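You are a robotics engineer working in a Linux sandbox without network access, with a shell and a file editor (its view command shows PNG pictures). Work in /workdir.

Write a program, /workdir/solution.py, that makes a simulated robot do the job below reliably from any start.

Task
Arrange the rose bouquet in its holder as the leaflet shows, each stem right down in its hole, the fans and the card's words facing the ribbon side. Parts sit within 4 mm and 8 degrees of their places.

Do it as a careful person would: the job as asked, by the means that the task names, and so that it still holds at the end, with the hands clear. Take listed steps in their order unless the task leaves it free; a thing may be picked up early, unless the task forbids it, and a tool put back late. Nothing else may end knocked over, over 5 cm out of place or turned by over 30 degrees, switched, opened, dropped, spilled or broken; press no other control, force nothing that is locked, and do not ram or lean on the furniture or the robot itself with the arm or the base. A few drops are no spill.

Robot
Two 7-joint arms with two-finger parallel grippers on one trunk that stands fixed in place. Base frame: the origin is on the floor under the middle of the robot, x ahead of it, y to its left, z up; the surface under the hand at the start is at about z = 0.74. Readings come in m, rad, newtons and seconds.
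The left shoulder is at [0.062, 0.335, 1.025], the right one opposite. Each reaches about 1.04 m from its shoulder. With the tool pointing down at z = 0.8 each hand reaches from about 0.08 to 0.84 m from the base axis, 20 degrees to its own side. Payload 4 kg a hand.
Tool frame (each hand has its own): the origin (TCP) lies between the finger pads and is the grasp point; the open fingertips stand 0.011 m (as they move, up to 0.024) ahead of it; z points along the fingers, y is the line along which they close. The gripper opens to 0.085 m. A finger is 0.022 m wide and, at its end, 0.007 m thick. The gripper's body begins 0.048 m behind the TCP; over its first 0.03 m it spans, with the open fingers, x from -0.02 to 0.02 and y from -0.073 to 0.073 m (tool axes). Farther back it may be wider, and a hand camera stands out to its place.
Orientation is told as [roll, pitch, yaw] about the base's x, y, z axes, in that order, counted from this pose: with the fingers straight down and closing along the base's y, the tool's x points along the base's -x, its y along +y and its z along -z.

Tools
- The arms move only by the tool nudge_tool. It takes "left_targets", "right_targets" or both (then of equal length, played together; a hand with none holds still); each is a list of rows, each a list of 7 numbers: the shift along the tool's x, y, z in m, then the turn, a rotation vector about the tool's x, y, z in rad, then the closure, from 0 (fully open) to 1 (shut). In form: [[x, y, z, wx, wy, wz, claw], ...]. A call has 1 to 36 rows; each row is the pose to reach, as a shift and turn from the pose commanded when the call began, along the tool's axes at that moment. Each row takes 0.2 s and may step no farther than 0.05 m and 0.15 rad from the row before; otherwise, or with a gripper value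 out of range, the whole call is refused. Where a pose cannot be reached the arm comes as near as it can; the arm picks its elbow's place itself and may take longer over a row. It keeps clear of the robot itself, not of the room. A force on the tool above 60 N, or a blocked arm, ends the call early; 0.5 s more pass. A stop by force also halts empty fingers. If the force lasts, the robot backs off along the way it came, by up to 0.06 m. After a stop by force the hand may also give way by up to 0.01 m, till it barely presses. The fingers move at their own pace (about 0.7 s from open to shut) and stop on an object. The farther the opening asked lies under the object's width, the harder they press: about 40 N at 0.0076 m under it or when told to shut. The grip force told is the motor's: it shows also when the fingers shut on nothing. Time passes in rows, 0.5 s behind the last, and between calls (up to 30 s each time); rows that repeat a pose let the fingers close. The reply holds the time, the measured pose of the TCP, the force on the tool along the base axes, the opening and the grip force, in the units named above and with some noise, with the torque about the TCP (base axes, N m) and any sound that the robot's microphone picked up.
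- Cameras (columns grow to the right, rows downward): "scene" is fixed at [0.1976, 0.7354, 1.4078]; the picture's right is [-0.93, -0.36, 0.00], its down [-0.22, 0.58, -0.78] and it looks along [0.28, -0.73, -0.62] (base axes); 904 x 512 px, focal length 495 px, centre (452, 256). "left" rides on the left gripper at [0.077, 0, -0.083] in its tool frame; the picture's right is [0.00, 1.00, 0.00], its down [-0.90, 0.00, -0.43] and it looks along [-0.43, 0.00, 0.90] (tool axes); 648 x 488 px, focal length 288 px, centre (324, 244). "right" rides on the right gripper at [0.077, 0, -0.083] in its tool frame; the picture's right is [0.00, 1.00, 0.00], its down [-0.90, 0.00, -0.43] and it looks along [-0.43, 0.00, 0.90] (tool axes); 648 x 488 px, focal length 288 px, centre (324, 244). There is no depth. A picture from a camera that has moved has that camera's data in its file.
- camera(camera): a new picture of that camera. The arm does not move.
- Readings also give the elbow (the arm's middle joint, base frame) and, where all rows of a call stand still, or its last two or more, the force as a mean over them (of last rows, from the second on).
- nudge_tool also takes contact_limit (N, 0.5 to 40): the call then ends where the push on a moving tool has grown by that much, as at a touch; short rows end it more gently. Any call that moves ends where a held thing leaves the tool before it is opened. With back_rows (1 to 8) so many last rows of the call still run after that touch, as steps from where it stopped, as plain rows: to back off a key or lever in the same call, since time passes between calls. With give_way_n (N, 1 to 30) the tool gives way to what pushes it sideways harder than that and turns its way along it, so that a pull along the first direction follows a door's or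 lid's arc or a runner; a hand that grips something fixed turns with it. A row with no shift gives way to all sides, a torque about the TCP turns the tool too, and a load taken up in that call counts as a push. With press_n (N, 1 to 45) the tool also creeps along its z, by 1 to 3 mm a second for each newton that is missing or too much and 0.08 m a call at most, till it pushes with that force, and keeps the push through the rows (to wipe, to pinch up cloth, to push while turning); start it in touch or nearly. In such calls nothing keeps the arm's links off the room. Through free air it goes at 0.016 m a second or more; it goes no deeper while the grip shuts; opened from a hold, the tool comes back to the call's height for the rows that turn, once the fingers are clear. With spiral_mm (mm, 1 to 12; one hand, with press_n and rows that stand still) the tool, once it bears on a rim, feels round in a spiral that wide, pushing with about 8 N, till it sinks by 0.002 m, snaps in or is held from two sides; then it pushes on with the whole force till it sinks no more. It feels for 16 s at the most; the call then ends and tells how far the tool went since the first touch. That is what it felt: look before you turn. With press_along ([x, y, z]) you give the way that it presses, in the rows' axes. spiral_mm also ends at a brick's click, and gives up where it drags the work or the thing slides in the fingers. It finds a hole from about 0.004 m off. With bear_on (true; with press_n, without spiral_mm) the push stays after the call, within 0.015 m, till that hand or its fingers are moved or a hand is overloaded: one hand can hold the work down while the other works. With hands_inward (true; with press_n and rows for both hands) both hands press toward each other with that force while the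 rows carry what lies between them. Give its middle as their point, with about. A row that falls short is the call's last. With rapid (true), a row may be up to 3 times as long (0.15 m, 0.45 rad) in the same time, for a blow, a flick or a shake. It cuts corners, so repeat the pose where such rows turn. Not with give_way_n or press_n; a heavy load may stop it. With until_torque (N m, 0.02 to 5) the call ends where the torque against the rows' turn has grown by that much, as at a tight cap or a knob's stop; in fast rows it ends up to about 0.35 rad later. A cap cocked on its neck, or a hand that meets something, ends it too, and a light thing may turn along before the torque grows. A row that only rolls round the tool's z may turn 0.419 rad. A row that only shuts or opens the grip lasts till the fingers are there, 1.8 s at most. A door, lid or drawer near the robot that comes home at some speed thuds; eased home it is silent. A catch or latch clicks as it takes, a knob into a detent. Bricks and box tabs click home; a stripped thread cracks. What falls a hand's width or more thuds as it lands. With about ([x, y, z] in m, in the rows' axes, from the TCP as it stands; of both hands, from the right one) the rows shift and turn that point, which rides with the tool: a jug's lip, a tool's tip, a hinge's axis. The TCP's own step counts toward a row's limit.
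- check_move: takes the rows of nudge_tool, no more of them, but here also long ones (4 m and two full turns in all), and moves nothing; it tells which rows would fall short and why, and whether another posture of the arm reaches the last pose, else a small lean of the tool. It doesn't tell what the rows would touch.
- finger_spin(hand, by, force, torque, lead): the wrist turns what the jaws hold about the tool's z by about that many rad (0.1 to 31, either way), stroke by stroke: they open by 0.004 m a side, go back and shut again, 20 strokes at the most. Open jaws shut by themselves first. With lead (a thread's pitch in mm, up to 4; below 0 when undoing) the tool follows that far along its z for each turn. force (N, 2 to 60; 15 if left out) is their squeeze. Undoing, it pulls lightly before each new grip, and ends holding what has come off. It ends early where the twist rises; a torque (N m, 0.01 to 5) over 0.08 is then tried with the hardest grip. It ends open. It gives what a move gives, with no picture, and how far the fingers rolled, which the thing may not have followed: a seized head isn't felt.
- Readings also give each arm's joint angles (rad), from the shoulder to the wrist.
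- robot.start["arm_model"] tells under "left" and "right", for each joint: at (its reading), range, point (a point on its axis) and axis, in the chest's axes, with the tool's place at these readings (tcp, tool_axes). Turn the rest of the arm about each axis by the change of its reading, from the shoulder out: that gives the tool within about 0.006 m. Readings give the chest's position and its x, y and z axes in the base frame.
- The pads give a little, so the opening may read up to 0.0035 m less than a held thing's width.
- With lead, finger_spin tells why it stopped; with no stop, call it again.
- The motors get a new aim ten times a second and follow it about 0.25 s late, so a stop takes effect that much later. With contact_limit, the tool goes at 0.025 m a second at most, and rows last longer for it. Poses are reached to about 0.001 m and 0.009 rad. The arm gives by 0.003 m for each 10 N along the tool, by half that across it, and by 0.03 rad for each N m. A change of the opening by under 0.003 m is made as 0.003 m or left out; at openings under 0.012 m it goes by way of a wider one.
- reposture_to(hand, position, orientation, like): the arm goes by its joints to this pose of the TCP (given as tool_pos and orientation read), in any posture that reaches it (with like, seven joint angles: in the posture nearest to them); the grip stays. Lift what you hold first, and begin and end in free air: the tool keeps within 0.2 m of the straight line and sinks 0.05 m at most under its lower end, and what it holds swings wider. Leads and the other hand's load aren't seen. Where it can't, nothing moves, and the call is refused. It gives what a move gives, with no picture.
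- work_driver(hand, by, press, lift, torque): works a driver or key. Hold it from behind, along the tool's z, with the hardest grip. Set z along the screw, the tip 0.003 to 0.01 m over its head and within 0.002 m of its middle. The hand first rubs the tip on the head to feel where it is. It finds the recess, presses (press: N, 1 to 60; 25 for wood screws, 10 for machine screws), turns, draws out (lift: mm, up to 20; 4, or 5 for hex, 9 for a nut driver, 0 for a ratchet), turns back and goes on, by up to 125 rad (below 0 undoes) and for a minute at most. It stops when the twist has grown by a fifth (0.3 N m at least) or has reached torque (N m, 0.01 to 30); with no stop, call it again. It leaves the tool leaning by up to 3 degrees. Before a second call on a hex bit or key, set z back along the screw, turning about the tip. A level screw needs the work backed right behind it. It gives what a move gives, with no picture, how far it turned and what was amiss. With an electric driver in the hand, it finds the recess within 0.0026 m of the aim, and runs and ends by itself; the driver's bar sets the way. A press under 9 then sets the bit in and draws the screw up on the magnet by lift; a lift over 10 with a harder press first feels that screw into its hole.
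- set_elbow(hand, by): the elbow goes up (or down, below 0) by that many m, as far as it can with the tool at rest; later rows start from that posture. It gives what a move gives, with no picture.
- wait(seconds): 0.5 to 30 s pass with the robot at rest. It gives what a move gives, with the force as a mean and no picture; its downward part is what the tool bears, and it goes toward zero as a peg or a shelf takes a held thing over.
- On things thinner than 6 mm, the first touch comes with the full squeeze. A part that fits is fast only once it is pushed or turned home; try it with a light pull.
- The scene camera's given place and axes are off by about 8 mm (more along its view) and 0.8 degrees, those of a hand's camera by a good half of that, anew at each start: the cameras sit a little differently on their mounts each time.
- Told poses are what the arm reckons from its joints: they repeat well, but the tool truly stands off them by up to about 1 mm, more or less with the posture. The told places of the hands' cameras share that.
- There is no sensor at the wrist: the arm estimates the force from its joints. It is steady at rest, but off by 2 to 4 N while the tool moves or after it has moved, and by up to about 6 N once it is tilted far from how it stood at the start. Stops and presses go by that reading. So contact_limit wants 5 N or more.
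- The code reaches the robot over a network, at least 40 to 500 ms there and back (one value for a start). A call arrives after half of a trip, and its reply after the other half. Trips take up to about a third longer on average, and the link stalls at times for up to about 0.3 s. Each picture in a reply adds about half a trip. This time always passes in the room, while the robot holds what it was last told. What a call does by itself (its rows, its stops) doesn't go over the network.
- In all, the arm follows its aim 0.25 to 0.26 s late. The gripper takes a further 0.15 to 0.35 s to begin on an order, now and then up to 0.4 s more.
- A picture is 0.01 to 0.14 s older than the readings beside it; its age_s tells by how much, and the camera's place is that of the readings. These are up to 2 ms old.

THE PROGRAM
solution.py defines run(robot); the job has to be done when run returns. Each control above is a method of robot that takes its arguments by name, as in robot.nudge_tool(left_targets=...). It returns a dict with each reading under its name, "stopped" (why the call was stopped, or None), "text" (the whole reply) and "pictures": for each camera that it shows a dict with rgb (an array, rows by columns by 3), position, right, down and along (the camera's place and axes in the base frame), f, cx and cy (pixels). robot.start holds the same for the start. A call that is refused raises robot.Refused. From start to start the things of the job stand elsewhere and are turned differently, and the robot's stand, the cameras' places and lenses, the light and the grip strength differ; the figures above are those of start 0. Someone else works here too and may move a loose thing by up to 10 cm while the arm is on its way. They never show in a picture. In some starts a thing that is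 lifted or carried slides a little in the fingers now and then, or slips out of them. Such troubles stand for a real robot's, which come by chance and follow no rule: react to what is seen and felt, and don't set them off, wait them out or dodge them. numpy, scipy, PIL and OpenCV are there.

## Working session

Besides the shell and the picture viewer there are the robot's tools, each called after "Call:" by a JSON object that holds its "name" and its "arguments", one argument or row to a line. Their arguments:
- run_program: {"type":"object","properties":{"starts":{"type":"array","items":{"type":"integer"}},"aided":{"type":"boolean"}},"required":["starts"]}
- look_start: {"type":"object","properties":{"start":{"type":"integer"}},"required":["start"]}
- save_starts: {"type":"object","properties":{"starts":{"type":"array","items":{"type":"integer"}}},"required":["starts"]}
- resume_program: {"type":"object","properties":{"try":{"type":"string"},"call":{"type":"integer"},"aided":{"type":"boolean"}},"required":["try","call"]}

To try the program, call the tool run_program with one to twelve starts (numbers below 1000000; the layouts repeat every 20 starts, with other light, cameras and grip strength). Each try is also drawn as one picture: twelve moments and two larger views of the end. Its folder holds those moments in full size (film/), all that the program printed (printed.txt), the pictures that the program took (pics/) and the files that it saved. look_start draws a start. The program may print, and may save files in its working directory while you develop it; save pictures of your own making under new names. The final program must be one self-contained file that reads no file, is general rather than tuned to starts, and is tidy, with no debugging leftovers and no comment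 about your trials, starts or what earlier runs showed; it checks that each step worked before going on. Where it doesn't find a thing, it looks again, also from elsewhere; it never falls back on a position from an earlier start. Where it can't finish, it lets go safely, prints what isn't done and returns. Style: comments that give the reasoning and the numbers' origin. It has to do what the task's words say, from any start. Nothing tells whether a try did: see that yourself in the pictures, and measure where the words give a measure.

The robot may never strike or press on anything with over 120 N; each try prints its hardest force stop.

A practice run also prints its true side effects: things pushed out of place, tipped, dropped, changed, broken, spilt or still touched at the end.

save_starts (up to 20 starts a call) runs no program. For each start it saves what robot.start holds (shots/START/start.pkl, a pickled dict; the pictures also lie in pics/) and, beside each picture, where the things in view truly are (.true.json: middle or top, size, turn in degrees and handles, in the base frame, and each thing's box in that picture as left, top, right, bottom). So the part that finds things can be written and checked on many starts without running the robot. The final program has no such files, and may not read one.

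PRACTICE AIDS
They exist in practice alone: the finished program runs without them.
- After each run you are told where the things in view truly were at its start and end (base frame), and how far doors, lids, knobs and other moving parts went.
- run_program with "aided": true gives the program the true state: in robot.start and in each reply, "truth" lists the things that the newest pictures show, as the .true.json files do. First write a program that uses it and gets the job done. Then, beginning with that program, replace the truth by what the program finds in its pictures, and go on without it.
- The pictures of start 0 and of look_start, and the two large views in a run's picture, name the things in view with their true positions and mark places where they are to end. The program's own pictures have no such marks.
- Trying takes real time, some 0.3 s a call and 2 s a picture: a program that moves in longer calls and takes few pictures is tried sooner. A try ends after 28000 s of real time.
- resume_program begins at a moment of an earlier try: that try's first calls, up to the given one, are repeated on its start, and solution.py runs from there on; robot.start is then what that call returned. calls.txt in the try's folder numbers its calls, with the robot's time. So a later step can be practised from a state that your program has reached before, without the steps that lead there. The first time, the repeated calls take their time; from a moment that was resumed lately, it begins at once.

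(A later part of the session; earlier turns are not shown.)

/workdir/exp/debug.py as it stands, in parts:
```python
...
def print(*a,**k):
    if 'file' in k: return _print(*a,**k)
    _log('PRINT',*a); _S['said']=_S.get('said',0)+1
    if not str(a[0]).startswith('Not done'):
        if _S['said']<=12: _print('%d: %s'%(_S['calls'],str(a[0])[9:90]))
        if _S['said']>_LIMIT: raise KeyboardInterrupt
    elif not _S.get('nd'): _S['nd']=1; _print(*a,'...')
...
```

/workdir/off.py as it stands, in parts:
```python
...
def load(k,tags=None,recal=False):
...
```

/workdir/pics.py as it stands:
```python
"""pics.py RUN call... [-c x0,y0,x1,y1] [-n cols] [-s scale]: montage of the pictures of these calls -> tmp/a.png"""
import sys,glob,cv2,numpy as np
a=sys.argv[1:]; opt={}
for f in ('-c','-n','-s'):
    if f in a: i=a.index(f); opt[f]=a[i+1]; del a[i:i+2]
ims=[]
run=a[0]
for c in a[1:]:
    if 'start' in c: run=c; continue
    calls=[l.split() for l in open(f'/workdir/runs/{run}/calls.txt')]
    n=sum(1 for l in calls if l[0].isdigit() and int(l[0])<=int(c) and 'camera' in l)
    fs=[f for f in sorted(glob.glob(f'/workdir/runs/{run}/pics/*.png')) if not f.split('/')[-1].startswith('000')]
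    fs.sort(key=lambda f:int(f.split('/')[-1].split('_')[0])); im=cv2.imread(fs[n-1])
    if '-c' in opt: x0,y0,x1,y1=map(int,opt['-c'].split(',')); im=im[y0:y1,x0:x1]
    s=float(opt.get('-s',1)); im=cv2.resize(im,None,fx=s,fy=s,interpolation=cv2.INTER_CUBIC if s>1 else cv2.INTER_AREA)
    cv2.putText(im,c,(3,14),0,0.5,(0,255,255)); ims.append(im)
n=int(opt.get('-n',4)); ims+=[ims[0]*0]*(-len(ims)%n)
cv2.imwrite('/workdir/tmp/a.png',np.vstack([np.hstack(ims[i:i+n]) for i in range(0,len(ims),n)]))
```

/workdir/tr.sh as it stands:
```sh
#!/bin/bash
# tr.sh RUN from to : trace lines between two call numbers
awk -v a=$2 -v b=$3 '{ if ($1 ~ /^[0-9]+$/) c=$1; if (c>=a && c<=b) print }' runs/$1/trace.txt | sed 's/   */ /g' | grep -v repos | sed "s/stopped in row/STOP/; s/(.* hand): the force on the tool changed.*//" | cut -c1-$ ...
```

View /workdir/tmp/a.png

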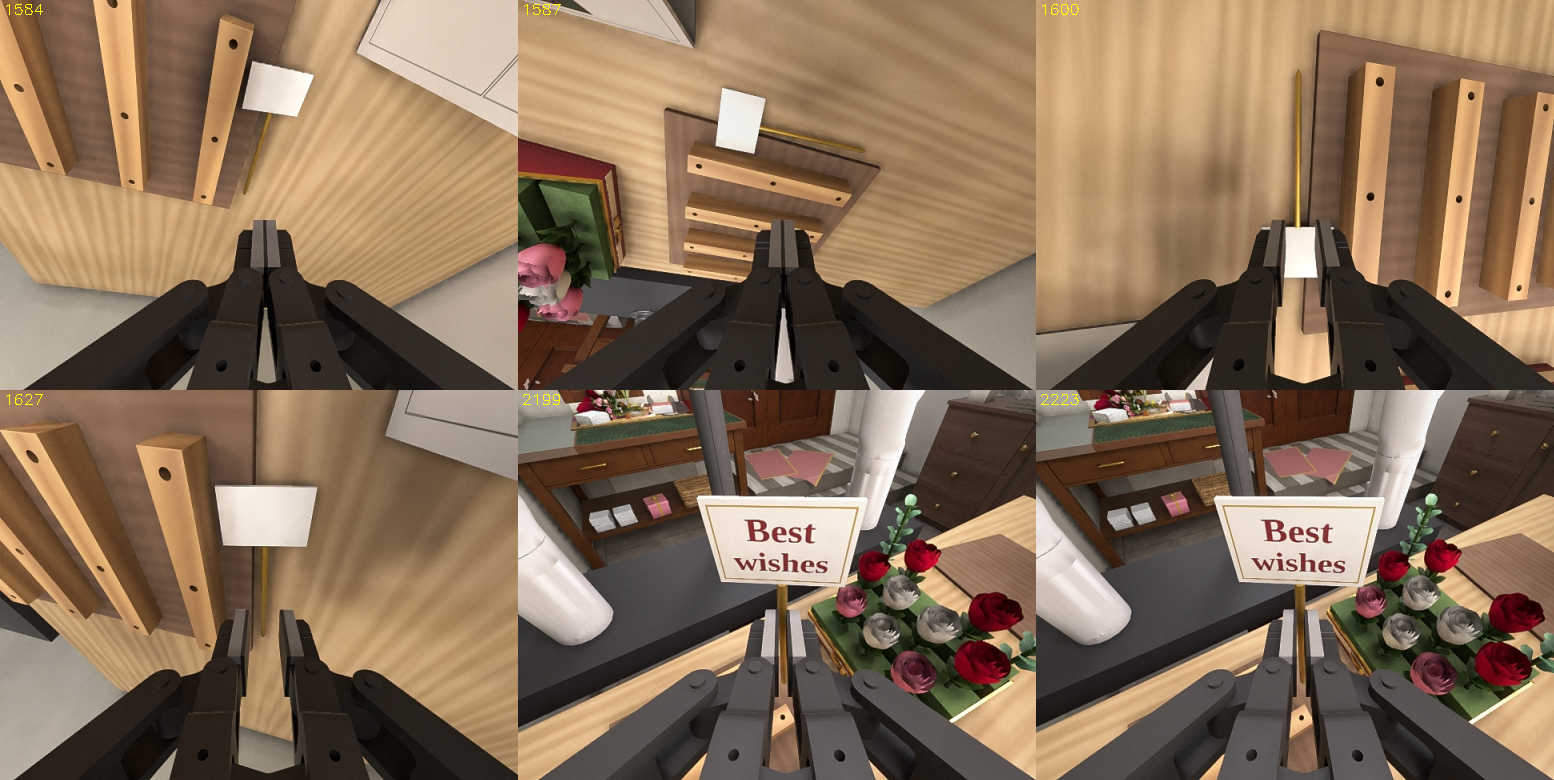

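```bash
cd /workdir && ./tr.sh 026_start134 1100 2100 170 | grep -v "wait\|take_stock\|> choose\|nudge\|moved False" | head -90; python3 - <<'E'
import json,glob
for k in (0,3,11):
    for f in glob.glob(f'/workdir/shots/{k}/pics/*scene*.true.json'):
        d=json.load(open(f)); d=d if isinstance(d,list) else d.get('things',d)
        print([(t['name'],t.get('size')) for t in d if 'board' in t['name']])
E
```

```text
1107 1922.1 < find_held 0.93 pics [1101, 1103, 1105, 1107] [0.9s]
1107 1922.1 < gauge_stem tip [ 0.6 -0.3 0.7] tilt [-0.4 0.2] card@[ 0.546 -0.31 0.95 ] t0 s0.00 err[0.3 0.8 0.4] tt0 [1.9s]
1107 1922.1 INDUCED DROP [ 0.5463 -0.3103 1.0212] edge 0.26
1113 1931.3 PRINT Setback: the card is no longer in the right hand
1117 1935.9 > survey_table 
 fan@[0.588 0.263 0.843] t2 s0.92 err[ 38.2 -108.5 -2. ] tt2
 fan@[0.552 0.371 0.843] t1 s0.91 err[ 1.6 0.5 -2. ] tt2
 NEW card@[ 0.552 -0.407 0.751] t96 s0.97 err[0.7 1.9 2. ] tt96 [5.5s]
1191 2010.0 < choose right card@[ 0.552 -0.407 0.751] t96 s0.97 err[0.7 1.9 2. ] tt96 slant 0 w0.0047 cost 2.9 -> card in the rack [1.8s]
1191 2010.0 > inspect right
1201 2033.4 > look_closely right card@[ 0.552 -0.407 0.751] t96 s0.97 err[0.7 1.9 2. ] tt96
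 card@[ 0.551 -0.41 0.749] t96 s0.93 err[ 0.1 -0.7 0.5] tt96 [0.1s]
1213 2048.7 < choose right card@[ 0.551 -0.41 0.749] t96 s0.93 err[ 0.1 -0.7 0.5] tt96 slant 0 w0.0047 cost 2.9 -> card in the rack [1.7s]
1213 2048.7 > pick card [ 0.5473 -0.4307 0.7719]
1220 2059.3 < still_there True 0.19 card@[ 0.551 -0.41 0.749] t96 s0.93 err[ 0.1 -0.7 0.5] tt96 [0.1s]
1225 2071.5 > seat card in the rack goal [ 0.4252 -0.2787 0.748 ]
1230 2078.6 < follow rack moved True 0.28 pics [1230] [0.1s]
1230 2078.6 ! SETBACK seat the rack is no longer where it was seen
1230 2078.6 PRINT Setback: the rack is no longer where it was seen
1230 2078.6 > inspect right
1239 2092.7 > seat card in the rack goal [ 0.3993 -0.1858 0.748 ]
1248 2115.2 > let_go off [-0.2 -0.2 3.1] mm
1250 2119.5 < choose right card@[ 0.399 -0.186 0.828] t0 s1.00 err[ 5.3 -4.8 -65. ] tt62 slant 0 w0.002 cost 0.0 -> card in hole 3 of the back row [0.3s]
1250 2119.5 > inspect right
1265 2141.0 < measure_holes holde@[0.481 0.009 0.775] t0 s0.58 err[ 0. 0.9 -0. ] tt0 14:[ 0.3 -0.2] 15:[-0.5 0. ] 16:[0.5 0. ] [0.1s]
1265 2141.0 > look_closely right card@[ 0.399 -0.186 0.828] t0 s1.00 err[ 5.3 -4.8 -65. ] tt62
 card@[ 0.399 -0.186 0.828] t0 s-0.86 err[ 5.3 -4.8 -65. ] tt62 [1.3s]
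1274 2152.5 > look_closely right card@[ 0.399 -0.186 0.828] t0 s-0.86 err[ 5.3 -4.8 -65. ] tt62
 card@[ 0.399 -0.186 0.828] t0 s-0.87 err[ 5.3 -4.8 -65. ] tt62 [1.3s]
1283 2166.4 < choose None [0.0s]
1283 2166.4 < choose None [0.0s]
1283 2166.4 PRINT Setback: no part for the card in hole 3 of the back row is to be seen
1283 2166.4 > survey_table 
 fan@[0.589 0.262 0.843] t2 s0.92
 fan@[0.552 0.372 0.843] t1 s0.93
 NEW card@[ 0.346 -0.102 0.748] t93 s0.97 err[-0.4 0.7 0.8] tt94 [5.7s]
1349 2232.5 < choose None [1.4s]
1349 2232.5 PRINT Setback: no part for the card in hole 3 of the back row can be gripped
1349 2232.5 > survey_table 
 fan@[0.589 0.262 0.843] t2 s0.83 err[ 38.7 -108.9 -2. ] tt2
 fan@[0.552 0.371 0.843] t1 s0.88 err[ 1.5 0.5 -2. ] tt2
 card@[ 0.346 -0.103 0.747] t94 s0.97 err[-0.3 -0.4 0.5] tt94 [0.5s]
1415 2304.2 < choose None [1.4s]
1415 2304.2 GAVE UP card in hole 3 of the back row
1415 2304.2 PRINT Setback: no part for the card in hole 3 of the back row can be gripped
1415 2304.2 > survey_table 
 fan@[0.589 0.261 0.843] t3 s0.91
 fan@[0.552 0.372 0.843] t1 s0.89
 card@[ 0.346 -0.103 0.748] t94 s0.95 err[-0.2 0.4 0.8] tt94 [0.4s]
1481 2371.7 < choose left fan@[0.552 0.372 0.843] t1 s0.89 slant -15 w0.004 cost 1.4 -> fan in socket 2 [1.6s]
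1481 2371.7 > inspect left
1493 2389.8 < measure_holes holde@[0.481 0.008 0.775] t0 s0.58 err[ 0.4 0. -0. ] tt0 14:[-66. 34.] 15:[132. -0.] [0.1s]
1493 2389.8 > look_closely left fan@[0.552 0.372 0.843] t1 s0.89
 fan@[0.589 0.261 0.843] t2 s0.74
 fan@[0.551 0.37 0.843] t1 s0.88 [0.1s]
1504 2405.9 < choose left fan@[0.589 0.261 0.843] t2 s0.74 slant 0 w0.004 cost 0.5 -> fan in socket 1 [0.7s]
1504 2405.9 > pick fan [0.5877 0.2593 0.9105]
1511 2414.0 < still_there True 0.00 fan@[0.589 0.261 0.843] t2 s0.74 [0.1s]
1516 2426.8 > gauge_stem 
1528 2447.1 < find_held 0.93 pics [1522, 1524, 1526, 1528] [1.1s]
1528 2447.1 < gauge_stem tip [ 2.1 -2.2 -49.6] tilt [-0.2 0.5] fan@[0.59 0.292 1.025] t1 s0.00 [2.0s]
1528 2447.1 INDUCED DROP [0.5892 0.2896 1.1426] edge 0.26
1534 2456.6 PRINT Setback: the fan is no longer in the left hand
1538 2461.2 > survey_table 
 fan@[0.55 0.373 0.843] t3 s0.92 err[ 2.4 0.3 -2.1] tt4
 card@[ 0.346 -0.103 0.748] t94 s0.97 err[-0.3 -0.2 0.9] tt94
 NEW fan@[0.555 0.233 0.756] t98 s0.91 err[ 6.9 -140.5 -89.3] tt4 [6.1s]
1607 2529.2 < choose left fan@[0.55 0.373 0.843] t3 s0.92 err[ 2.4 0.3 -2.1] tt4 slant 0 w0.004 cost 0.5 -> fan in socket 1 [0.7s]
1607 2529.2 > inspect left
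1621 2556.7 < measure_holes holde@[0.482 0.008 0.775] t0 s0.58 err[ 0.6 -0.4 -0. ] tt0 14:[-66.1 34. ] 15:[132.1 -0. ] [0.1s]
1621 2556.7 > look_closely left fan@[0.55 0.373 0.843] t3 s0.92 err[ 2.4 0.3 -2.1] tt4
 fan@[0.548 0.372 0.843] t3 s0.89 err[ 0.2 -0.8 -2.1] tt4 [0.1s]
1633 2573.8 < choose left fan@[0.548 0.372 0.843] t3 s0.89 err[ 0.2 -0.8 -2.1] tt4 slant 0 w0.004 cost 1.0 -> fan in socket 1 [0.6s]
1633 2573.8 > pick fan [0.5447 0.3589 0.9107]
1643 2585.5 < still_there True 0.00 fan@[0.548 0.372 0.843] t3 s0.89 err[ 0.2 -0.8 -2.1] tt4 [0.1s]
1648 2597.9 > gauge_stem 
1663 2622.8 < find_held 0.93 pics [1657, 1659, 1661, 1663] [1.0s]
1663 2622.8 < gauge_stem tip [1.8 1. 2.3] tilt [-1.4 -0.3] fan@[0.594 0.275 1.027] t1 s0.00 err[ 0.1 0.1 -0.2] tt2 [1.7s]
1663 2622.8 > seat fan in socket 1 goal [0.5554 0.075 0.78 ]
1676 2656.3 > let_go off [ 0.1 0.4 -1.4] mm
1678 2660.9 < choose left fan@[0.555 0.233 0.756] t98 s0.91 slant -180 w0.0047 cost 3.4 -> LAY [1.8s]
1678 2660.9 > look_closely left fan@[0.555 0.233 0.756] t98 s0.91
 fan@[0.55 0.232 0.754] t98 s0.93 err[ -3.8 155.5 -118. ] tt2 [0.1s]
1690 2678.7 < choose left fan@[0.55 0.232 0.754] t98 s0.93 err[ -3.8 155.5 -118. ] tt2 slant -180 w0.0047 cost 3.3 -> LAY [1.3s]
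1690 2678.7 > pick fan [0.5474 0.3035 0.7884]
1695 2684.4 < still_there True 0.36 fan@[0.55 0.232 0.754] t98 s0.93 err[ -3.8 155.5 -118. ] tt2 [0.0s]
1700 2696.8 > lay_down 
1704 2709.1 > let_go off [ 1.1 0.1 -1. ] mm
1706 2713.8 < lay_down fan@[0.509 0.537 0.743] t90 s1.00 [1.7s]
1706 2713.8 < choose left fan@[0.509 0.537 0.743] t90 s1.00 slant 0 w0.0047 cost 6.2 -> fan in the rack [1.7s]
[]
[]
[]
```

```bash
cd /workdir && ./tr.sh 026_start135 1815 2140 170 | grep -v "wait\|take_stock\|> choose\|nudge\|moved False" | head -40; ./tr.sh 026_start131 2746 2750 170 | grep nudge;  ./tr.sh 026_start131 2812 2816 170 | grep nudge; python3 pics.py 026_start131 2746 2812 2733 -n 3 -s 0.8
```

```text
1815 3172.7 PRINT Setback: the fan is no longer in the left hand
1819 3177.1 > survey_table 
 NEW fan@[0.686 0.227 0.747] t93 s0.87 [4.4s]
1888 3241.5 < choose None [5.6s]
1888 3241.5 PRINT Setback: no part for the fan in socket 1 can be gripped
1888 3241.5 > survey_table 
 fan@[0.689 0.227 0.746] t92 s0.95 [0.2s]
1960 3320.8 < choose None [5.2s]
1960 3320.8 PRINT Setback: no part for the fan in socket 1 can be gripped
1960 3320.8 > survey_table 
 fan@[0.686 0.227 0.748] t93 s0.94 [0.2s]
2029 3392.4 < choose None [5.6s]
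2029 3392.4 GAVE UP fan in socket 1
2029 3392.4 PRINT Setback: no part for the fan in socket 1 can be gripped
2029 3392.4 > survey_table 
 fan@[0.686 0.227 0.748] t93 s0.93 [0.2s]
2107 3475.9 > inspect left
2124 3498.9 < measure_holes holde@[0.533 0.082 0.775] t0 s0.52 err[-0.6 1.1 -0. ] tt0 [0.1s]
2747 4200.4 l nudge 6.0 [0.5445 0.3003 0.7785] F [4.6 4.7 0.6] w16.0 g0 
2748 4202.2 l nudge 6.0 [0.5451 0.3004 0.7731] F [4.5 3.7 1.8] w16.0 g0 STOP 6 
2813 4295.7 l nudge 6.0 [0.544 0.2986 0.7792] F [3. 3. 2.4] w16.0 g0 
2814 4297.8 l nudge 6.0 [0.5445 0.2996 0.7732] F [3.7 2.5 2.2] w16.0 g0 STOP 8 
```

View /workdir/tmp/a.png

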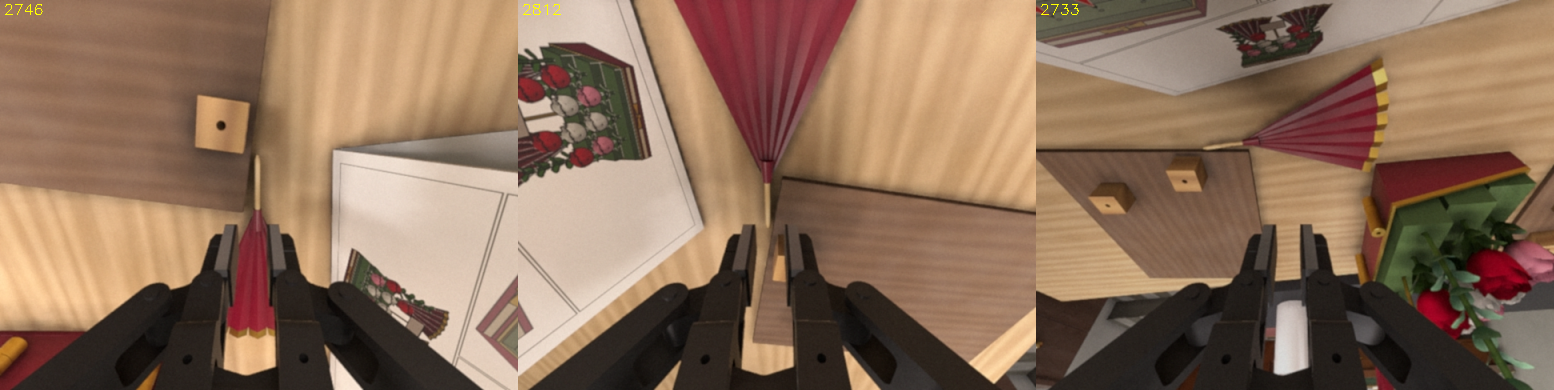

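```bash
cd /workdir && ./tr.sh 026_start134 1706 2050 190 | grep -v "wait\|take_stock\|> choose\|moved False" | head -90
```

```text
1706 2713.8 < lay_down fan@[0.509 0.537 0.743] t90 s1.00 [1.7s]
1706 2713.8 < choose left fan@[0.509 0.537 0.743] t90 s1.00 slant 0 w0.0047 cost 6.2 -> fan in the rack [1.7s]
1706 2713.8 > inspect left
1715 2728.4 > look_closely left fan@[0.509 0.537 0.743] t90 s1.00
 fan@[0.507 0.539 0.744] t93 s0.92 [0.1s]
1730 2748.8 < choose left fan@[0.507 0.539 0.744] t93 s0.92 slant 0 w0.0047 cost 6.1 -> fan in the rack [1.6s]
1730 2748.8 > pick fan [0.5464 0.5124 0.7693]
1731 2752.1 l nudge [0.5019 0.5583 0.9062] F [1.9 0.8 0.8] w15.9 g0 
1735 2755.5 < still_there True 0.63 fan@[0.507 0.539 0.744] t93 s0.92 [0.0s]
1736 2759.2 l nudge 6.0 [0.5402 0.5172 0.7784] F [ 0.3 -1.2 1.2] w15.9 g0 
1737 2761.5 l nudge 6.0 [0.5457 0.5128 0.7691] F [ 2.2 -0.1 1.4] w15.9 g0 
1739 2764.2 l nudge [0.5457 0.5129 0.7693] F [ 2.3 -0.1 1.5] w7.6 g34 
1740 2767.9 > seat fan in the rack goal [ 0.4357 -0.2548 0.748 ]
1745 2781.3 < follow rack moved True 0.28 pics [1745] [0.1s]
1745 2781.3 ! SETBACK seat the rack is no longer where it was seen
1745 2781.3 PRINT Setback: the rack is no longer where it was seen
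1745 2781.3 > inspect left
1765 2808.8 PRINT Setback: the fan in the rack can't be set in as it is held
1765 2808.8 > lay_down 
1770 2819.9 l nudge 6.0 [0.5207 0.5725 0.787 ] F [ 2.3 -0.9 3.1] w7.6 g34 
1771 2823.2 l nudge 6.0 [0.5212 0.5728 0.769 ] F [ 1.6 -0.3 5.8] w7.6 g34 
1771 2823.2 > let_go off [0.7 0.1 0.5] mm
1772 2825.2 l nudge [0.5211 0.5727 0.7691] F [2.3 0. 1.9] w13.2 g0 
1773 2828.3 < lay_down fan@[0.478 0.596 0.743] t90 s1.00 [1.9s]
1773 2828.3 < choose left fan@[0.478 0.596 0.743] t90 s1.00 slant 0 w0.0047 cost 8.4 -> fan in the rack [2.0s]
1773 2828.3 > look_closely left fan@[0.478 0.596 0.743] t90 s1.00
 fan@[0.479 0.597 0.743] t93 s0.92 [0.1s]
1790 2851.6 < choose left fan@[0.479 0.597 0.743] t93 s0.92 slant 0 w0.0047 cost 8.3 -> fan in the rack [2.1s]
1790 2851.6 > pick fan [0.525 0.5735 0.7701]
1791 2855.4 l nudge [0.4951 0.5729 0.9067] F [1.8 0.5 1.2] w16.5 g0 
1802 2868.6 < still_there True 0.62 fan@[0.479 0.597 0.743] t93 s0.92 [0.1s]
1803 2872.1 l nudge 6.0 [0.5193 0.5759 0.7808] F [1.7 0.8 1.4] w16.5 g0 
1804 2874.4 l nudge 6.0 [0.5254 0.5744 0.7695] F [ 2.1 -0.5 2.3] w16.5 g0 
1806 2877.1 l nudge [0.5254 0.5745 0.7697] F [ 2. -0.6 2.3] w7.6 g34 
1807 2881.0 > seat fan in the rack goal [ 0.4427 -0.3124 0.748 ]
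1818 2899.3 < follow rack moved True 0.34 pics [1818] [0.1s]
1818 2899.3 ! SETBACK seat the rack is no longer where it was seen
1818 2899.3 PRINT Setback: the rack is no longer where it was seen
1818 2899.3 > inspect left
1838 2929.2 < follow rack moved True 0.70 pics [1827, 1832, 1835, 1838] [0.2s]
1860 2963.6 PRINT Setback: the fan in the rack can't be set in as it is held
1860 2963.6 > lay_down 
1868 2978.5 l nudge 6.0 [0.4968 0.6042 0.7875] F [ 1.7 -0.3 2.5] w7.3 g34 
1869 2981.8 l nudge 6.0 [0.4958 0.6039 0.7691] F [ 1.4 -0.3 6.3] w7.3 g33 
1869 2981.8 > let_go off [-0.3 0.2 -0.3] mm
1870 2983.4 l nudge [0.4959 0.6038 0.7669] F [2.8 0.4 2. ] w12.7 g0 
1871 2986.5 < lay_down fan@[0.448 0.626 0.743] t90 s1.00 [1.8s]
1871 2986.5 < choose left fan@[0.448 0.626 0.743] t90 s1.00 slant 0 w0.0047 cost 11.2 -> fan in the rack [2.1s]
1871 2986.5 > look_closely left fan@[0.448 0.626 0.743] t90 s1.00
 fan@[0.446 0.628 0.743] t93 s0.92 [0.1s]
1889 3009.9 < choose left fan@[0.446 0.628 0.743] t93 s0.92 slant 0 w0.0047 cost 11.1 -> fan in the rack [1.9s]
1889 3009.9 > pick fan [0.4899 0.6093 0.7693]
1890 3013.5 l nudge [0.4671 0.6033 0.9062] F [0.5 2.3 2. ] w15.9 g0 
1896 3022.3 < still_there True 0.66 fan@[0.446 0.628 0.743] t93 s0.92 [0.1s]
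1897 3026.1 l nudge 6.0 [0.4825 0.6123 0.7776] F [2.2 0. 2.6] w15.9 g0 
1898 3028.3 l nudge 6.0 [0.49 0.609 0.7696] F [ 0.2 -0.1 0.9] w15.9 g0 
1900 3031.2 l nudge [0.4898 0.609 0.7696] F [0.5 0.8 1.3] w7.6 g34 
1901 3034.9 > seat fan in the rack goal [ 0.3484 -0.358 0.748 ]
1907 3052.5 l nudge 6.0 [ 0.3599 -0.3373 0.8238] F [ 1.4 -0.5 -0.2] w7.6 g34 
1908 3053.6 l nudge 6.0 [ 0.3598 -0.3373 0.824 ] F [ 1.4 -0.4 -0.3] w7.6 g34 
1910 3059.1 l nudge 6.0 [ 0.3596 -0.338 0.8016] F [2.1 0.3 1. ] w7.6 g34 
1911 3060.2 > let_go off [-0.6 -0.3 4.3] mm
1912 3061.8 l nudge [ 0.3594 -0.3379 0.8026] F [ 1. -0.2 -0.4] w12.7 g0 
1913 3064.7 < choose right fan@[ 0.348 -0.358 0.843] t0 s1.00 slant 0 w0.004 cost 0.4 -> fan in socket 2 [0.5s]
1913 3064.7 > inspect right
1924 3082.3 < measure_holes holde@[0.48 0.009 0.775] t0 s0.58 err[-0.8 1. -0. ] tt0 15:[132.1 -0. ] [0.1s]
1924 3082.3 ! SETBACK inspect the pink rose in hole 3 of the front row is not to be seen in its place
1924 3082.3 PRINT Setback: the pink rose in hole 3 of the front row is not to be seen in its place
1924 3082.3 > survey_table 
 card@[ 0.346 -0.103 0.748] t94 s0.97 err[-0.4 0.3 0.7] tt94
 fan@[ 0.344 -0.36 0.843] t3 s0.88 [0.9s]
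1984 3144.6 < choose right fan@[ 0.344 -0.36 0.843] t3 s0.88 slant 0 w0.004 cost 0.4 -> fan in socket 2 [0.4s]
1984 3144.6 > inspect right
1996 3162.8 < measure_holes holde@[0.481 0.009 0.775] t0 s0.58 err[ 0.2 0.9 -0. ] tt0 15:[132.1 0. ] [0.1s]
1996 3162.8 ! SETBACK inspect the white rose in hole 3 of the middle row is not to be seen in its place
1996 3162.8 PRINT Setback: the white rose in hole 3 of the middle row is not to be seen in its place
1996 3162.8 > survey_table 
```

```bash
cd /workdir && cat src/c_arm.py
```

```text
# ----------------------------------------------------------------------------------------------
# The robot: its shape, its kinematics and its moves
# ----------------------------------------------------------------------------------------------

FULL_OPENING = 0.0853
TOOL_AT_REST = np.diag([-1.0, 1.0, -1.0])          # the tool's axes at roll = pitch = yaw = 0
CAMERA_PLACE = np.array([0.077, 0.0, -0.083])      # in the tool frame, as the manual gives it
ROW_SHIFT, ROW_TURN, MOST_ROWS = 0.048, 0.145, 36  # just under what nudge_tool allows
TOUCH = 6.0                                        # N: the force reading wanders by up to 4 N in a move


class Setback(Exception):
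    """A step did not work; the job looks again and has another go."""


class Surprise(Setback):
    """Things are not as they were thought to be, and the whole table has to be looked at anew."""


def fingertip(opening):
    """How far the fingertips stand ahead of the TCP: they swing forward as they close."""
    return np.interp(opening, [0.017, 0.051, 0.068, FULL_OPENING], [0.0245, 0.021, 0.017, 0.011])


def finger_solids(opening):
    """Both fingers in the tool frame: a thin end, the thicker rest of the pad, and the knuckle."""
    tip, inner = fingertip(opening), opening / 2
    return [Solid.box((-wide, wide), (side * inner, side * (inner + thick)), (tip - back, tip - front))
            for side in (-1, 1)
            for wide, thick, front, back in ((0.011, 0.007, 0, 0.007), (0.011, 0.013, 0.007, 0.039),
                                             (0.018, 0.034, 0.039, 0.065))]


# The rest of the hand in the tool frame, measured in pictures that the other hand took of it.
HAND_SOLIDS = [
    Solid.box((-0.020, 0.020), (-0.074, 0.074), (-0.085, -0.046)),    # palm and finger links
    Solid.rod(0.040, -0.15, -0.075),                                   # motor housing
    Solid.box((-0.057, -0.03), (-0.018, 0.018), (-0.120, -0.081)),    # connector
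    Solid.box((0.03, 0.100), (-0.022, 0.022), (-0.118, -0.080)),      # camera on its bracket
    Solid.box((0.03, 0.082), (-0.046, 0.046), (-0.168, -0.138)),      # module on the wrist
    Solid.rod(0.048, -0.33, -0.15),                                    # wrist
]
HAND_SKINS = [solid.skin(0.02 if solid.half[2] > 0.05 else 0.013) for solid in HAND_SOLIDS]
LINK_RADIUS = 0.055
AMPLE_ROOM = 0.025                       # covers the corners that the arm cuts between rows
HIGH_POSTURE = [0.1, 0, 1.4, 0, 1.5]     # joints 2 to 6 with the hand drawn back, high over the table
JOINT_LEVERS = np.array([0.7, 0.7, 0.5, 0.6, 0.4, 0.4, 0.12])   # how far the hand moves per rad, at most


def finger_skins(opening):
    return [solid.skin(0.005 if solid.half[0] < 0.015 else 0.01) for solid in finger_solids(opening)]


class Arm:
    """One arm. `readings` is shared by both arms and always holds the newest reply."""

    def __init__(self, robot, side, readings):
        self.robot, self.side, self.readings = robot, side, readings
        model = robot.start["arm_model"][side]
        chest = pose(robot.start["chest position"], np.transpose(robot.start["chest axes"]))
        self.model_angles = np.array(model["at"])
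        self.lowest, self.highest = np.transpose(model["range"])
        self.joint_points = carry(chest, model["point"])
        self.joint_axes = unit(model["axis"] @ chest[:3, :3].T)
        self.model_tool = chest @ pose(model["tcp"], frame(model["tool_axes"][2], model["tool_axes"][0]))
        self.shoulder = self.joint_points[1]
        self.opening = self.width          # the opening that is asked of the fingers
        self.mount = np.eye(4)             # how the camera truly sits, against what is told
        self.cast = np.zeros(2, np.float32)   # and its colour cast
        self.load = None                   # the thing in the fingers
        self.grip = None                   # the way it was gripped
        self.hold = None                   # and its pose in the tool frame

    # ---- readings

    def read(self, name):
        return np.array(self.readings[f"{self.side}_{name}"], float)

    @property
    def tool(self):
        axes = Rotation.from_euler("xyz", self.read("orientation")).as_matrix() @ TOOL_AT_REST
        return pose(self.read("tool_pos"), axes)

    @property
    def angles(self):
        return self.read("joint angles")

    @property
    def width(self):
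        return float(self.read("gripper_width"))

    # ---- kinematics

    def forward(self, angles):
        """Tool poses, joint points and joint axes for rows of joint angles."""
        angles = np.atleast_2d(angles)
        turns = turn((angles - self.model_angles)[..., None] * self.joint_axes)
        axes, shift = np.tile(np.eye(3), (len(angles), 1, 1)), np.zeros((len(angles), 3))
        points, directions = np.empty((2, len(angles), 7, 3))
        for i in range(7):
            points[:, i], directions[:, i] = axes @ self.joint_points[i] + shift, axes @ self.joint_axes[i]
            axes = axes @ turns[:, i]
            shift = points[:, i] - axes @ self.joint_points[i]
        return pose(shift, axes) @ self.model_tool, points, directions

    def converge(self, goals, seeds, steps=24):
        """Joint angles near the seeds that reach the goals, and whether they do.

        The spare joint keeps the elbow up and the joints off their stops. The last joint is left
        free and wrapped afterwards, since it can be wound either way round.
        """
        angles = np.array(np.broadcast_to(seeds, (len(goals), 7)))
        low, high = self.lowest + 0.1, self.highest - 0.1
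        for step in range(steps + 1):
            tools, points, directions = self.forward(angles)
            twist = turn_vector(goals[:, :3, :3] @ tools[:, :3, :3].transpose(0, 2, 1))
            error = np.hstack([goals[:, :3, 3] - tools[:, :3, 3], 0.3 * twist])
            if step == steps:
                break
            swing = np.cross(directions, tools[:, None, :3, 3] - points)
            rates = np.concatenate([swing, 0.3 * directions], 2)
            ease = 0.5 * (np.maximum(low + 0.3 - angles, 0) - np.maximum(angles - high + 0.3, 0))
            ease[:, 2], ease[:, 6] = -0.3 * angles[:, 2], 0
            ease *= step < steps - 6
            rest = error - np.einsum("nji,nj->ni", rates, ease)
            normal = rates.transpose(0, 2, 1) @ rates + 1e-4 * np.eye(6)
            change = (rates @ np.linalg.solve(normal, rest[..., None]))[..., 0] + ease
            angles += change * np.minimum(1, 0.5 / (np.abs(change).max(1, keepdims=True) + 1e-9))
            angles[:, :6] = np.clip(angles[:, :6], low[:6], high[:6])
        angles[:, 6] = (angles[:, 6] + np.pi) % (2 * np.pi) - np.pi
        # An elbow that is all but straight leaves no reach in hand for corrections.
        sound = (np.abs(angles[:, [2, 4, 6]]) < [0.8, 2.1, 2.8]).all(1) & (angles[:, 3] > 0.4)
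        return angles, sound & (length(error) < 0.001)

    def solve(self, goals):
        """The handiest elbow-up posture for each tool pose, and whether there is one."""
        wrists = np.array([[0, 1.3], [1.3, 1.3], [-1.3, 1.3], [0, -0.8]])
        seeds = np.tile([0, 0.6, 0, 1.4, 0, 0, 0], (len(goals), len(wrists), 1))
        seeds[..., 4:6] = wrists
        way = carry(goals, -0.31 * Z) - self.shoulder
        seeds[..., 0] = np.sign(self.joint_axes[0, 2]) * np.arctan2(way[:, 1], way[:, 0])[:, None]
        angles, reached = self.converge(np.repeat(goals, len(wrists), 0), seeds.reshape(-1, 7))
        angles, reached = angles.reshape(seeds.shape), reached.reshape(seeds.shape[:2])
        best = np.argmin(np.abs(angles[..., 4]) + 1.5 * (angles[..., 5] < 0) + 100 * ~reached, 1)
        rows = np.arange(len(goals))
        return angles[rows, best], reached[rows, best]

    def link_points(self, angles):
        """Points along the middle of the upper arm's outer half and of the forearm."""
        points = self.forward(angles)[1]
        shares = np.linspace(0, 1, 7)[:, None]
        return np.concatenate([points[:, i, None] + shares * (points[:, k, None] - points[:, i, None])
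                               for i, k in ((2, 3), (3, 5))], 1)

    def skin(self):
        """Points on the hand and on what it holds, in the tool frame."""
        load = [solid.skin(0.01) for solid in self.load.solids(self.hold)] if self.load else []
        return np.vstack(HAND_SKINS + finger_skins(self.width) + load)

    def room(self, angles, solids):
        """The clearance between the solids and the arm with its load, for rows of joint angles."""
        hand = clearance(carry(self.forward(angles)[0], self.skin()), solids)
        return np.minimum(hand, clearance(self.link_points(angles), solids, 0.05 + LINK_RADIUS) - LINK_RADIUS)

    def raised(self, angles):
        """This posture and some above it: with the tool lifted straight, or with the arm leaned back."""
        tool = self.forward(angles)[0][0]
        ways = unit([Z, Z - tool[:3, 2], Z + 0.7 * unit(self.shoulder + 0.42 * X - tool[:3, 3])])
        lifted, reached = self.converge(shifted(tool, np.vstack([size * ways for size in (0.06, 0.13, 0.22)])), angles, 12)
        leaned = [angles + size * np.array([0, -1, 0, share, 0, 1 - share, 0]) for size, share in ((0.25, 0), (0.5, 0.5), (0.8, 0.6))]
        return np.vstack([angles, lifted[reached], np.clip(leaned, self.lowest + 0.1, self.highest - 0.1)])

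    def escape(self, angles, solids):
        """Postures that lead from this one out of a tight spot, each a step toward more room and rather up than down."""
        way, steps = [angles], 0.012 * sphere(30)
        while len(way) < 14 and self.room(way[-1][None], solids)[0] < AMPLE_ROOM:
            onward, reached = self.converge(shifted(self.forward(way[-1])[0], steps), way[-1], 5)
            if not reached.any():
                break
            way.append(onward[reached][np.argmax(self.room(onward[reached], solids) + 0.15 * steps[reached, 2])])
        return np.array(way)

    def route(self, goal, solids):
        """Postures that lead to the goal clear of the solids, or None.

        The way may go by a raised posture at either end, and by high ones in between, where the wrist
        is free to turn. It keeps ample room where it can, and less toward an end that has less.
        """
        way_out, way_in = self.escape(self.angles, solids), self.escape(goal, solids)[::-1]
        ends = np.array([way_out[-1], way_in[0]])
        end_points, end_rooms = self.forward(ends)[0][:, :3, 3], self.room(ends, solids) - 0.003
        middles = [], [np.r_[ends[:, 0].mean(), HIGH_POSTURE, ends[:, 6].mean()]], [np.r_[0, HIGH_POSTURE[:3], end[4:]] for end in ends]

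        @functools.cache
        def leg(first, last):
            way = np.linspace(first, last, int(np.abs(np.subtract(last, first) * JOINT_LEVERS).max() / 0.02) + 2)[1:]
            needs = (end_rooms + 0.2 * length(self.forward(way)[0][:, None, :3, 3] - end_points)).min(1)
            margin = AMPLE_ROOM
            for k in range(min(4, len(way))):
                if margin > 0.006:
                    rooms = self.room(way[k::4], solids)
                    margin = rooms[rooms < needs[k::4]].min(initial=margin)
            return way, margin

        options = [np.array([ends[0], first, *middle, last, ends[1]])
                   for first, middle, last in itertools.product(self.raised(ends[0]), middles, self.raised(ends[1]))]
        best, best_margin = None, 0.006
        for corners in sorted(options, key=lambda corners: length(np.diff(corners, axis=0) * JOINT_LEVERS).sum()):
            legs = list(itertools.pairwise(map(tuple, corners)))
            if all(leg(*pair)[1] > best_margin + 0.002 for pair in [legs[0], legs[-1]] + legs[1:-1]):
                best = np.vstack([way_out] + [leg(*pair)[0] for pair in legs] + [way_in])
                best_margin = min(leg(*pair)[1] for pair in legs)
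                if best_margin > 0.02:
                    break
        return best

    def solids(self):
        """The arm as it stands, for the other arm to keep clear of."""
        tool, points = self.tool, self.forward(self.angles)[1][0]
        parts = [solid.at(tool) for solid in HAND_SOLIDS + finger_solids(self.width)]
        parts += [Solid.rod(LINK_RADIUS, points[i], points[k]) for i, k in ((1, 3), (3, 5))]
        parts += [Solid(pose(points[i]), [LINK_RADIUS] * 3, True) for i in (3, 5)]
        return parts + (self.load.solids(tool @ self.hold) if self.load else [])

    # ---- moves

    def call(self, name, **arguments):
        """Makes a call, keeps its readings and returns why it was stopped, if it was."""
        try:
            self.readings.update(getattr(self.robot, name)(**arguments))
        except self.robot.Refused as refusal:
            raise Setback(f"the {self.side} arm refused a move: {refusal}") from refusal
        return self.readings["stopped"]

    def rows(self, tools):
        steps = inverse(self.tool) @ tools
        claw = np.full(len(steps), np.clip(1 - self.opening / FULL_OPENING, 0, 1))
        return np.column_stack([steps[:, :3, 3], turn_vector(steps[:, :3, :3]), claw]).tolist()

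    def nudge(self, tools, **options):
        return self.call("nudge_tool", **{f"{self.side}_targets": self.rows(tools)}, **options)

    def glide(self, goal, stride=ROW_SHIFT, **options):
        """Moves the tool straight to a pose near by. Returns why it was stopped, if it was."""
        step = inverse(self.tool) @ goal
        count = max(length(step[:3, 3]) / stride, length(turn_vector(step[:3, :3])) / ROW_TURN)
        count = int(min(count + 1, MOST_ROWS - 1))
        return self.nudge(between(self.tool, goal, np.minimum(np.arange(1, count + 2) / count, 1)), **options)

    def set_opening(self, opening):
        """Foam that gives under the fingers may end the call early, as if it had left them."""
        self.opening = opening
        if self.nudge(np.array([self.tool] * 3)):
            self.nudge(np.array([self.tool] * 3))

    def holds_something(self):
        """Empty fingers shut to nothing, and without force while they are on their way. The reading is
        noisy by 0.5 mm, and the card only 2 mm thick."""
        for _ in range(4):
            if self.width > 0.0012 and self.read("grasp_force") > 5:
                return True
            self.call("wait", seconds=0.5)
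        return False

    def keeps_to(self, way, solids):
        """Whether the arm will stay near each of these postures when it is told only their tool poses.
        It then moves its joints as little as it can, which may take its elbow far from the plan."""
        own = [self.angles]
        for tool in self.forward(way)[0]:
            own.append(self.converge(tool[None], own[-1], 3)[0][0])
        own = np.array(own[1:])
        own_room, room = (clearance(self.link_points(angles), solids, LINK_RADIUS + AMPLE_ROOM) for angles in (own, way))
        return (np.abs(own - way)[:, :6].max(1) < 0.55) & (own_room > room - 0.01)

    def follow(self, postures, solids):
        """Takes the tool along the way that the joints would take it through these postures, and sets the
        elbow right where it strays."""
        tools = self.forward(postures)[0]
        steps = inverse(tools[:-1]) @ tools[1:]
        turns = length(turn_vector(steps[:, :3, :3]))
        effort = np.cumsum(np.r_[0, np.maximum(length(steps[:, :3, 3]) / ROW_SHIFT, turns / ROW_TURN) + 1e-9])
        marks = np.linspace(0, effort[-1], int(effort[-1] * 1.1) + 2)[1:]
        way = np.column_stack([np.interp(marks, effort, column) for column in postures.T])
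        while len(way):
            tools, kept = self.forward(way[:MOST_ROWS - 1])[0], self.keeps_to(way[:MOST_ROWS - 1], solids)
            # Rows are rotation vectors from the call's first pose. Far from it they step wider
            # than the tool turns, and a new call has to begin.
            rows = np.vstack([np.zeros(7), self.rows(tools)])
            fits = (length(np.diff(rows[:, 3:6], axis=0)) < 0.149) & (length(rows[1:, 3:6]) < 2.6)
            count = max(1, int(np.argmin(np.r_[fits & kept, False])))
            check = self.robot.check_move(**{f"{self.side}_targets": self.rows(tools[:count])})
            if check.get(f"{self.side} hand would fall short"):
                count = min(count, 6)      # by its joints the arm would cut the corners of a longer way
                stopped = self.reposture(way[count - 1])
            else:
                stopped = self.nudge(tools[list(range(count)) + [count - 1] * (count == len(way))])
                if not stopped and (not kept[:count + 1].all() or np.abs(self.angles - way[count - 1]).max() > 0.6):
                    stopped = self.reposture(way[count - 1])
            if stopped:
                raise Surprise(f"the {self.side} arm was stopped on its way: {stopped}")
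            way = way[count:]

    def reposture(self, angles):
        goal = self.forward(angles)[0][0]
        orientation = Rotation.from_matrix(goal[:3, :3] @ TOOL_AT_REST).as_euler("xyz")
        return self.call("reposture_to", hand=self.side, position=goal[:3, 3].tolist(),
                         orientation=orientation.tolist(), like=np.asarray(angles).tolist())
```

```bash
cd /workdir && ./tr.sh 026_start134 1996 2900 170 | grep -v "wait\|take_stock\|> choose\|moved False\|nudge" | head -70; grep -n "pics \[19[12]\|pics \[19[89]" runs/026_start134/trace.txt | cut -c1-120
```

```text
1996 3162.8 < measure_holes holde@[0.481 0.009 0.775] t0 s0.58 err[ 0.2 0.9 -0. ] tt0 15:[132.1 0. ] [0.1s]
1996 3162.8 ! SETBACK inspect the white rose in hole 3 of the middle row is not to be seen in its place
1996 3162.8 PRINT Setback: the white rose in hole 3 of the middle row is not to be seen in its place
1996 3162.8 > survey_table 
 card@[ 0.345 -0.103 0.748] t93 s0.96 err[-0.6 0.1 0.9] tt94
 fan@[ 0.345 -0.359 0.843] t2 s0.89 [0.8s]
2070 3237.9 < choose right fan@[ 0.345 -0.359 0.843] t2 s0.89 slant 0 w0.004 cost 0.4 -> fan in socket 2 [0.4s]
2070 3237.9 > inspect right
2082 3255.9 < measure_holes holde@[0.481 0.008 0.775] t0 s0.58 err[-1.2 -0.2 -0. ] tt0 15:[132.1 0. ] [0.1s]
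2082 3255.9 ! SETBACK inspect the red rose in hole 4 of the middle row is not to be seen in its place
2082 3255.9 PRINT Setback: the red rose in hole 4 of the middle row is not to be seen in its place
2082 3255.9 > survey_table 
 card@[ 0.345 -0.103 0.747] t93 s0.97 err[-0.9 0.3 0.5] tt94
 fan@[ 0.345 -0.36 0.843] t3 s0.90
 NEW red r@[ 0.535 -0.06 0.854] t31 s0.83 err[ 10.9 -19.6 6.4] tt2 [1.4s]
2160 3334.8 < choose right red r@[ 0.535 -0.06 0.854] t31 s0.83 err[ 10.9 -19.6 6.4] tt2 slant 30 w0.041 cost 1.4 -> red rose in hole 4 of the middle row [1.5s]
2160 3334.8 > inspect right
2174 3357.2 < measure_holes holde@[0.485 0.008 0.775] t0 s0.58 err[ 3.3 0.4 -0. ] tt0 9:[-0.2 1.7] 15:[131.5 -2.3] [0.1s]
2174 3357.2 > look_closely right red r@[ 0.535 -0.06 0.854] t31 s0.83 err[ 10.9 -19.6 6.4] tt2
 red r@[ 0.538 -0.059 0.862] t37 s0.82 err[ 14.3 -19. 13.6] tt2 [0.2s]
2189 3375.1 < choose right red r@[ 0.538 -0.059 0.862] t37 s0.82 err[ 14.3 -19. 13.6] tt2 slant 30 w0.041 cost 1.8 -> red rose in hole 4 of the middle row [0.7s]
2189 3375.1 > pick red rose [ 0.5211 -0.0404 0.9013]
2196 3385.8 < still_there True 0.91 red r@[ 0.538 -0.059 0.862] t37 s0.82 err[ 14.3 -19. 13.6] tt2 [0.0s]
2201 3398.5 > gauge_stem 
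2222 3434.4 < find_held 0.93 pics [2216, 2218, 2220, 2222] [0.6s]
2222 3434.4 < gauge_stem tip [-57.1 -22.7 15.4] tilt [33.3 12.7] red r@[ 0.552 -0.419 0.958] t14 s0.00 err[ 0.2 1.3 -0.6] tt14 [1.8s]
2222 3434.4 > seat red rose in hole 4 of the middle row goal [ 0.4805 -0.0694 0.774 ]
2233 3456.6 ! SETBACK seat the red rose in hole 4 of the middle row did not go down
2233 3456.6 PRINT Setback: the red rose in hole 4 of the middle row did not go down
2233 3456.6 > inspect right
2242 3467.6 < measure_holes holde@[0.484 0.008 0.775] t0 s0.58 err[ 2.1 -0. -0. ] tt0 15:[131.5 -2.3] [0.1s]
2242 3467.6 ! SETBACK inspect the red rose in hole 4 of the back row is not to be seen in its place
2242 3467.6 PRINT Setback: the red rose in hole 4 of the back row is not to be seen in its place
2242 3467.6 > gauge_stem 
2256 3489.3 < find_held 0.00 pics [2250, 2252, 2254, 2256] [0.5s]
2256 3489.3 ! SETBACK gauge_stem the stem of the red rose is not to be seen in the hand
2256 3489.3 PRINT Setback: the stem of the red rose is not to be seen in the hand
2256 3489.3 > gauge_stem 
2274 3509.6 < find_held 0.28 pics [2268, 2270, 2272, 2274] [0.5s]
2274 3509.6 ! SETBACK gauge_stem the stem of the red rose is not to be seen in the hand
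2274 3509.6 PRINT Setback: the stem of the red rose is not to be seen in the hand
2274 3509.6 > inspect right
2285 3535.4 > gauge_stem 
2297 3552.2 < find_held 0.00 pics [2291, 2293, 2295, 2297] [0.6s]
2297 3552.2 ! SETBACK gauge_stem the stem of the red rose is not to be seen in the hand
2297 3552.2 PRINT Setback: the stem of the red rose is not to be seen in the hand
2297 3552.2 > gauge_stem 
2312 3570.3 < find_held 0.67 pics [2306, 2308, 2310, 2312] [0.6s]
2312 3570.3 < gauge_stem tip [42.7 15.4 68.6] tilt [-12.1 -29.7] red r@[ 0.565 -0.35 1.04 ] t52 s0.00 err[-3.4 41.2 12. ] tt65 [1.1s]
2312 3570.3 > seat red rose in the rack goal [ 0.3493 -0.28 0.748 ]
2327 3604.2 > let_go off [0.1 0.3 3.3] mm
2329 3609.1 > survey_table 
2398 3679.2 < follow holder moved True 0.44 pics [2332, 2335, 2338, 2341, 2344, 2347, 2350, 2353, 2356, 2362, 2365, 2371, 2374, 2377, 2380, 2383, 2386, 2389, 2395, 2398] 
 card@[ 0.346 -0.104 0.747] t93 s0.96 err[-0.4 -1.1 1. ] tt94
 fan@[ 0.339 -0.365 0.842] t8 s0.89
 NEW red r@[ 0.274 -0.306 0.758] t78 s0.82 err[-3. -1. 4.1] tt71 [1.7s]
2398 3679.2 < choose right red r@[ 0.274 -0.306 0.758] t78 s0.82 err[-3. -1. 4.1] tt71 slant 50 w0.041 cost 1.9 -> red rose in hole 4 of the back row [0.8s]
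2398 3679.2 > inspect right
2413 3702.8 < measure_holes holde@[ 0.483 -0.021 0.775] t0 s0.58 err[-0.4 -0.8 -0. ] tt0 11:[ 1.9 -3.1] 15:[130.7 0.5] [0.1s]
2413 3702.8 > look_closely right red r@[ 0.274 -0.306 0.758] t78 s0.82 err[-3. -1. 4.1] tt71
 red r@[ 0.278 -0.305 0.755] t69 s0.91 err[0.8 0.1 0.8] tt71 [0.2s]
2425 3723.6 < choose right red r@[ 0.278 -0.305 0.755] t69 s0.91 err[0.8 0.1 0.8] tt71 slant 40 w0.041 cost 1.7 -> red rose in hole 4 of the back row [0.6s]
2425 3723.6 > pick red rose [ 0.3158 -0.2889 0.776 ]
2432 3734.3 < still_there True 0.51 red r@[ 0.278 -0.305 0.755] t69 s0.91 err[0.8 0.1 0.8] tt71 [0.0s]
2437 3746.9 > gauge_stem 
2449 3769.0 < find_held 0.93 pics [2443, 2445, 2447, 2449] [0.6s]
2449 3769.0 < gauge_stem tip [ 1.9 -1.6 -1.6] tilt [-2.3 1.7] red r@[ 0.568 -0.423 0.911] t42 s0.00 err[ 0.4 1.7 -0.5] tt42 [1.4s]
2449 3769.0 > seat red rose in hole 4 of the back row goal [ 0.5199 -0.0691 0.794 ]
2458 3793.3 ! SETBACK seat the red rose in hole 4 of the back row did not go down
2458 3793.3 PRINT Setback: the red rose in hole 4 of the back row did not go down
93: 201  294.9   > take_stock pics [192, 195, 198, 201]
867:1924 3082.3   < follow holder moved False 0.19 pics [1918, 1921, 1924] [0.5s]
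872:1984 3144.6   < follow rack moved False 0.86 pics [1927, 1930, 1933, 1936, 1939, 1942, 1945, 1948, 1951, 1954, 1957,
873:1984 3144.6   < follow holder moved False 0.24 pics [1927, 1930, 1933, 1936, 1939, 1942, 1945, 1948, 1951, 1954, 195
874:1984 3144.6   > take_stock pics [1927, 1930, 1933, 1936, 1939, 1942, 1945, 1948, 1951, 1954, 1957, 1960, 1963, 1966,
882:1996 3162.8   < follow holder moved False 0.36 pics [1987, 1993, 1996] [0.1s]
```

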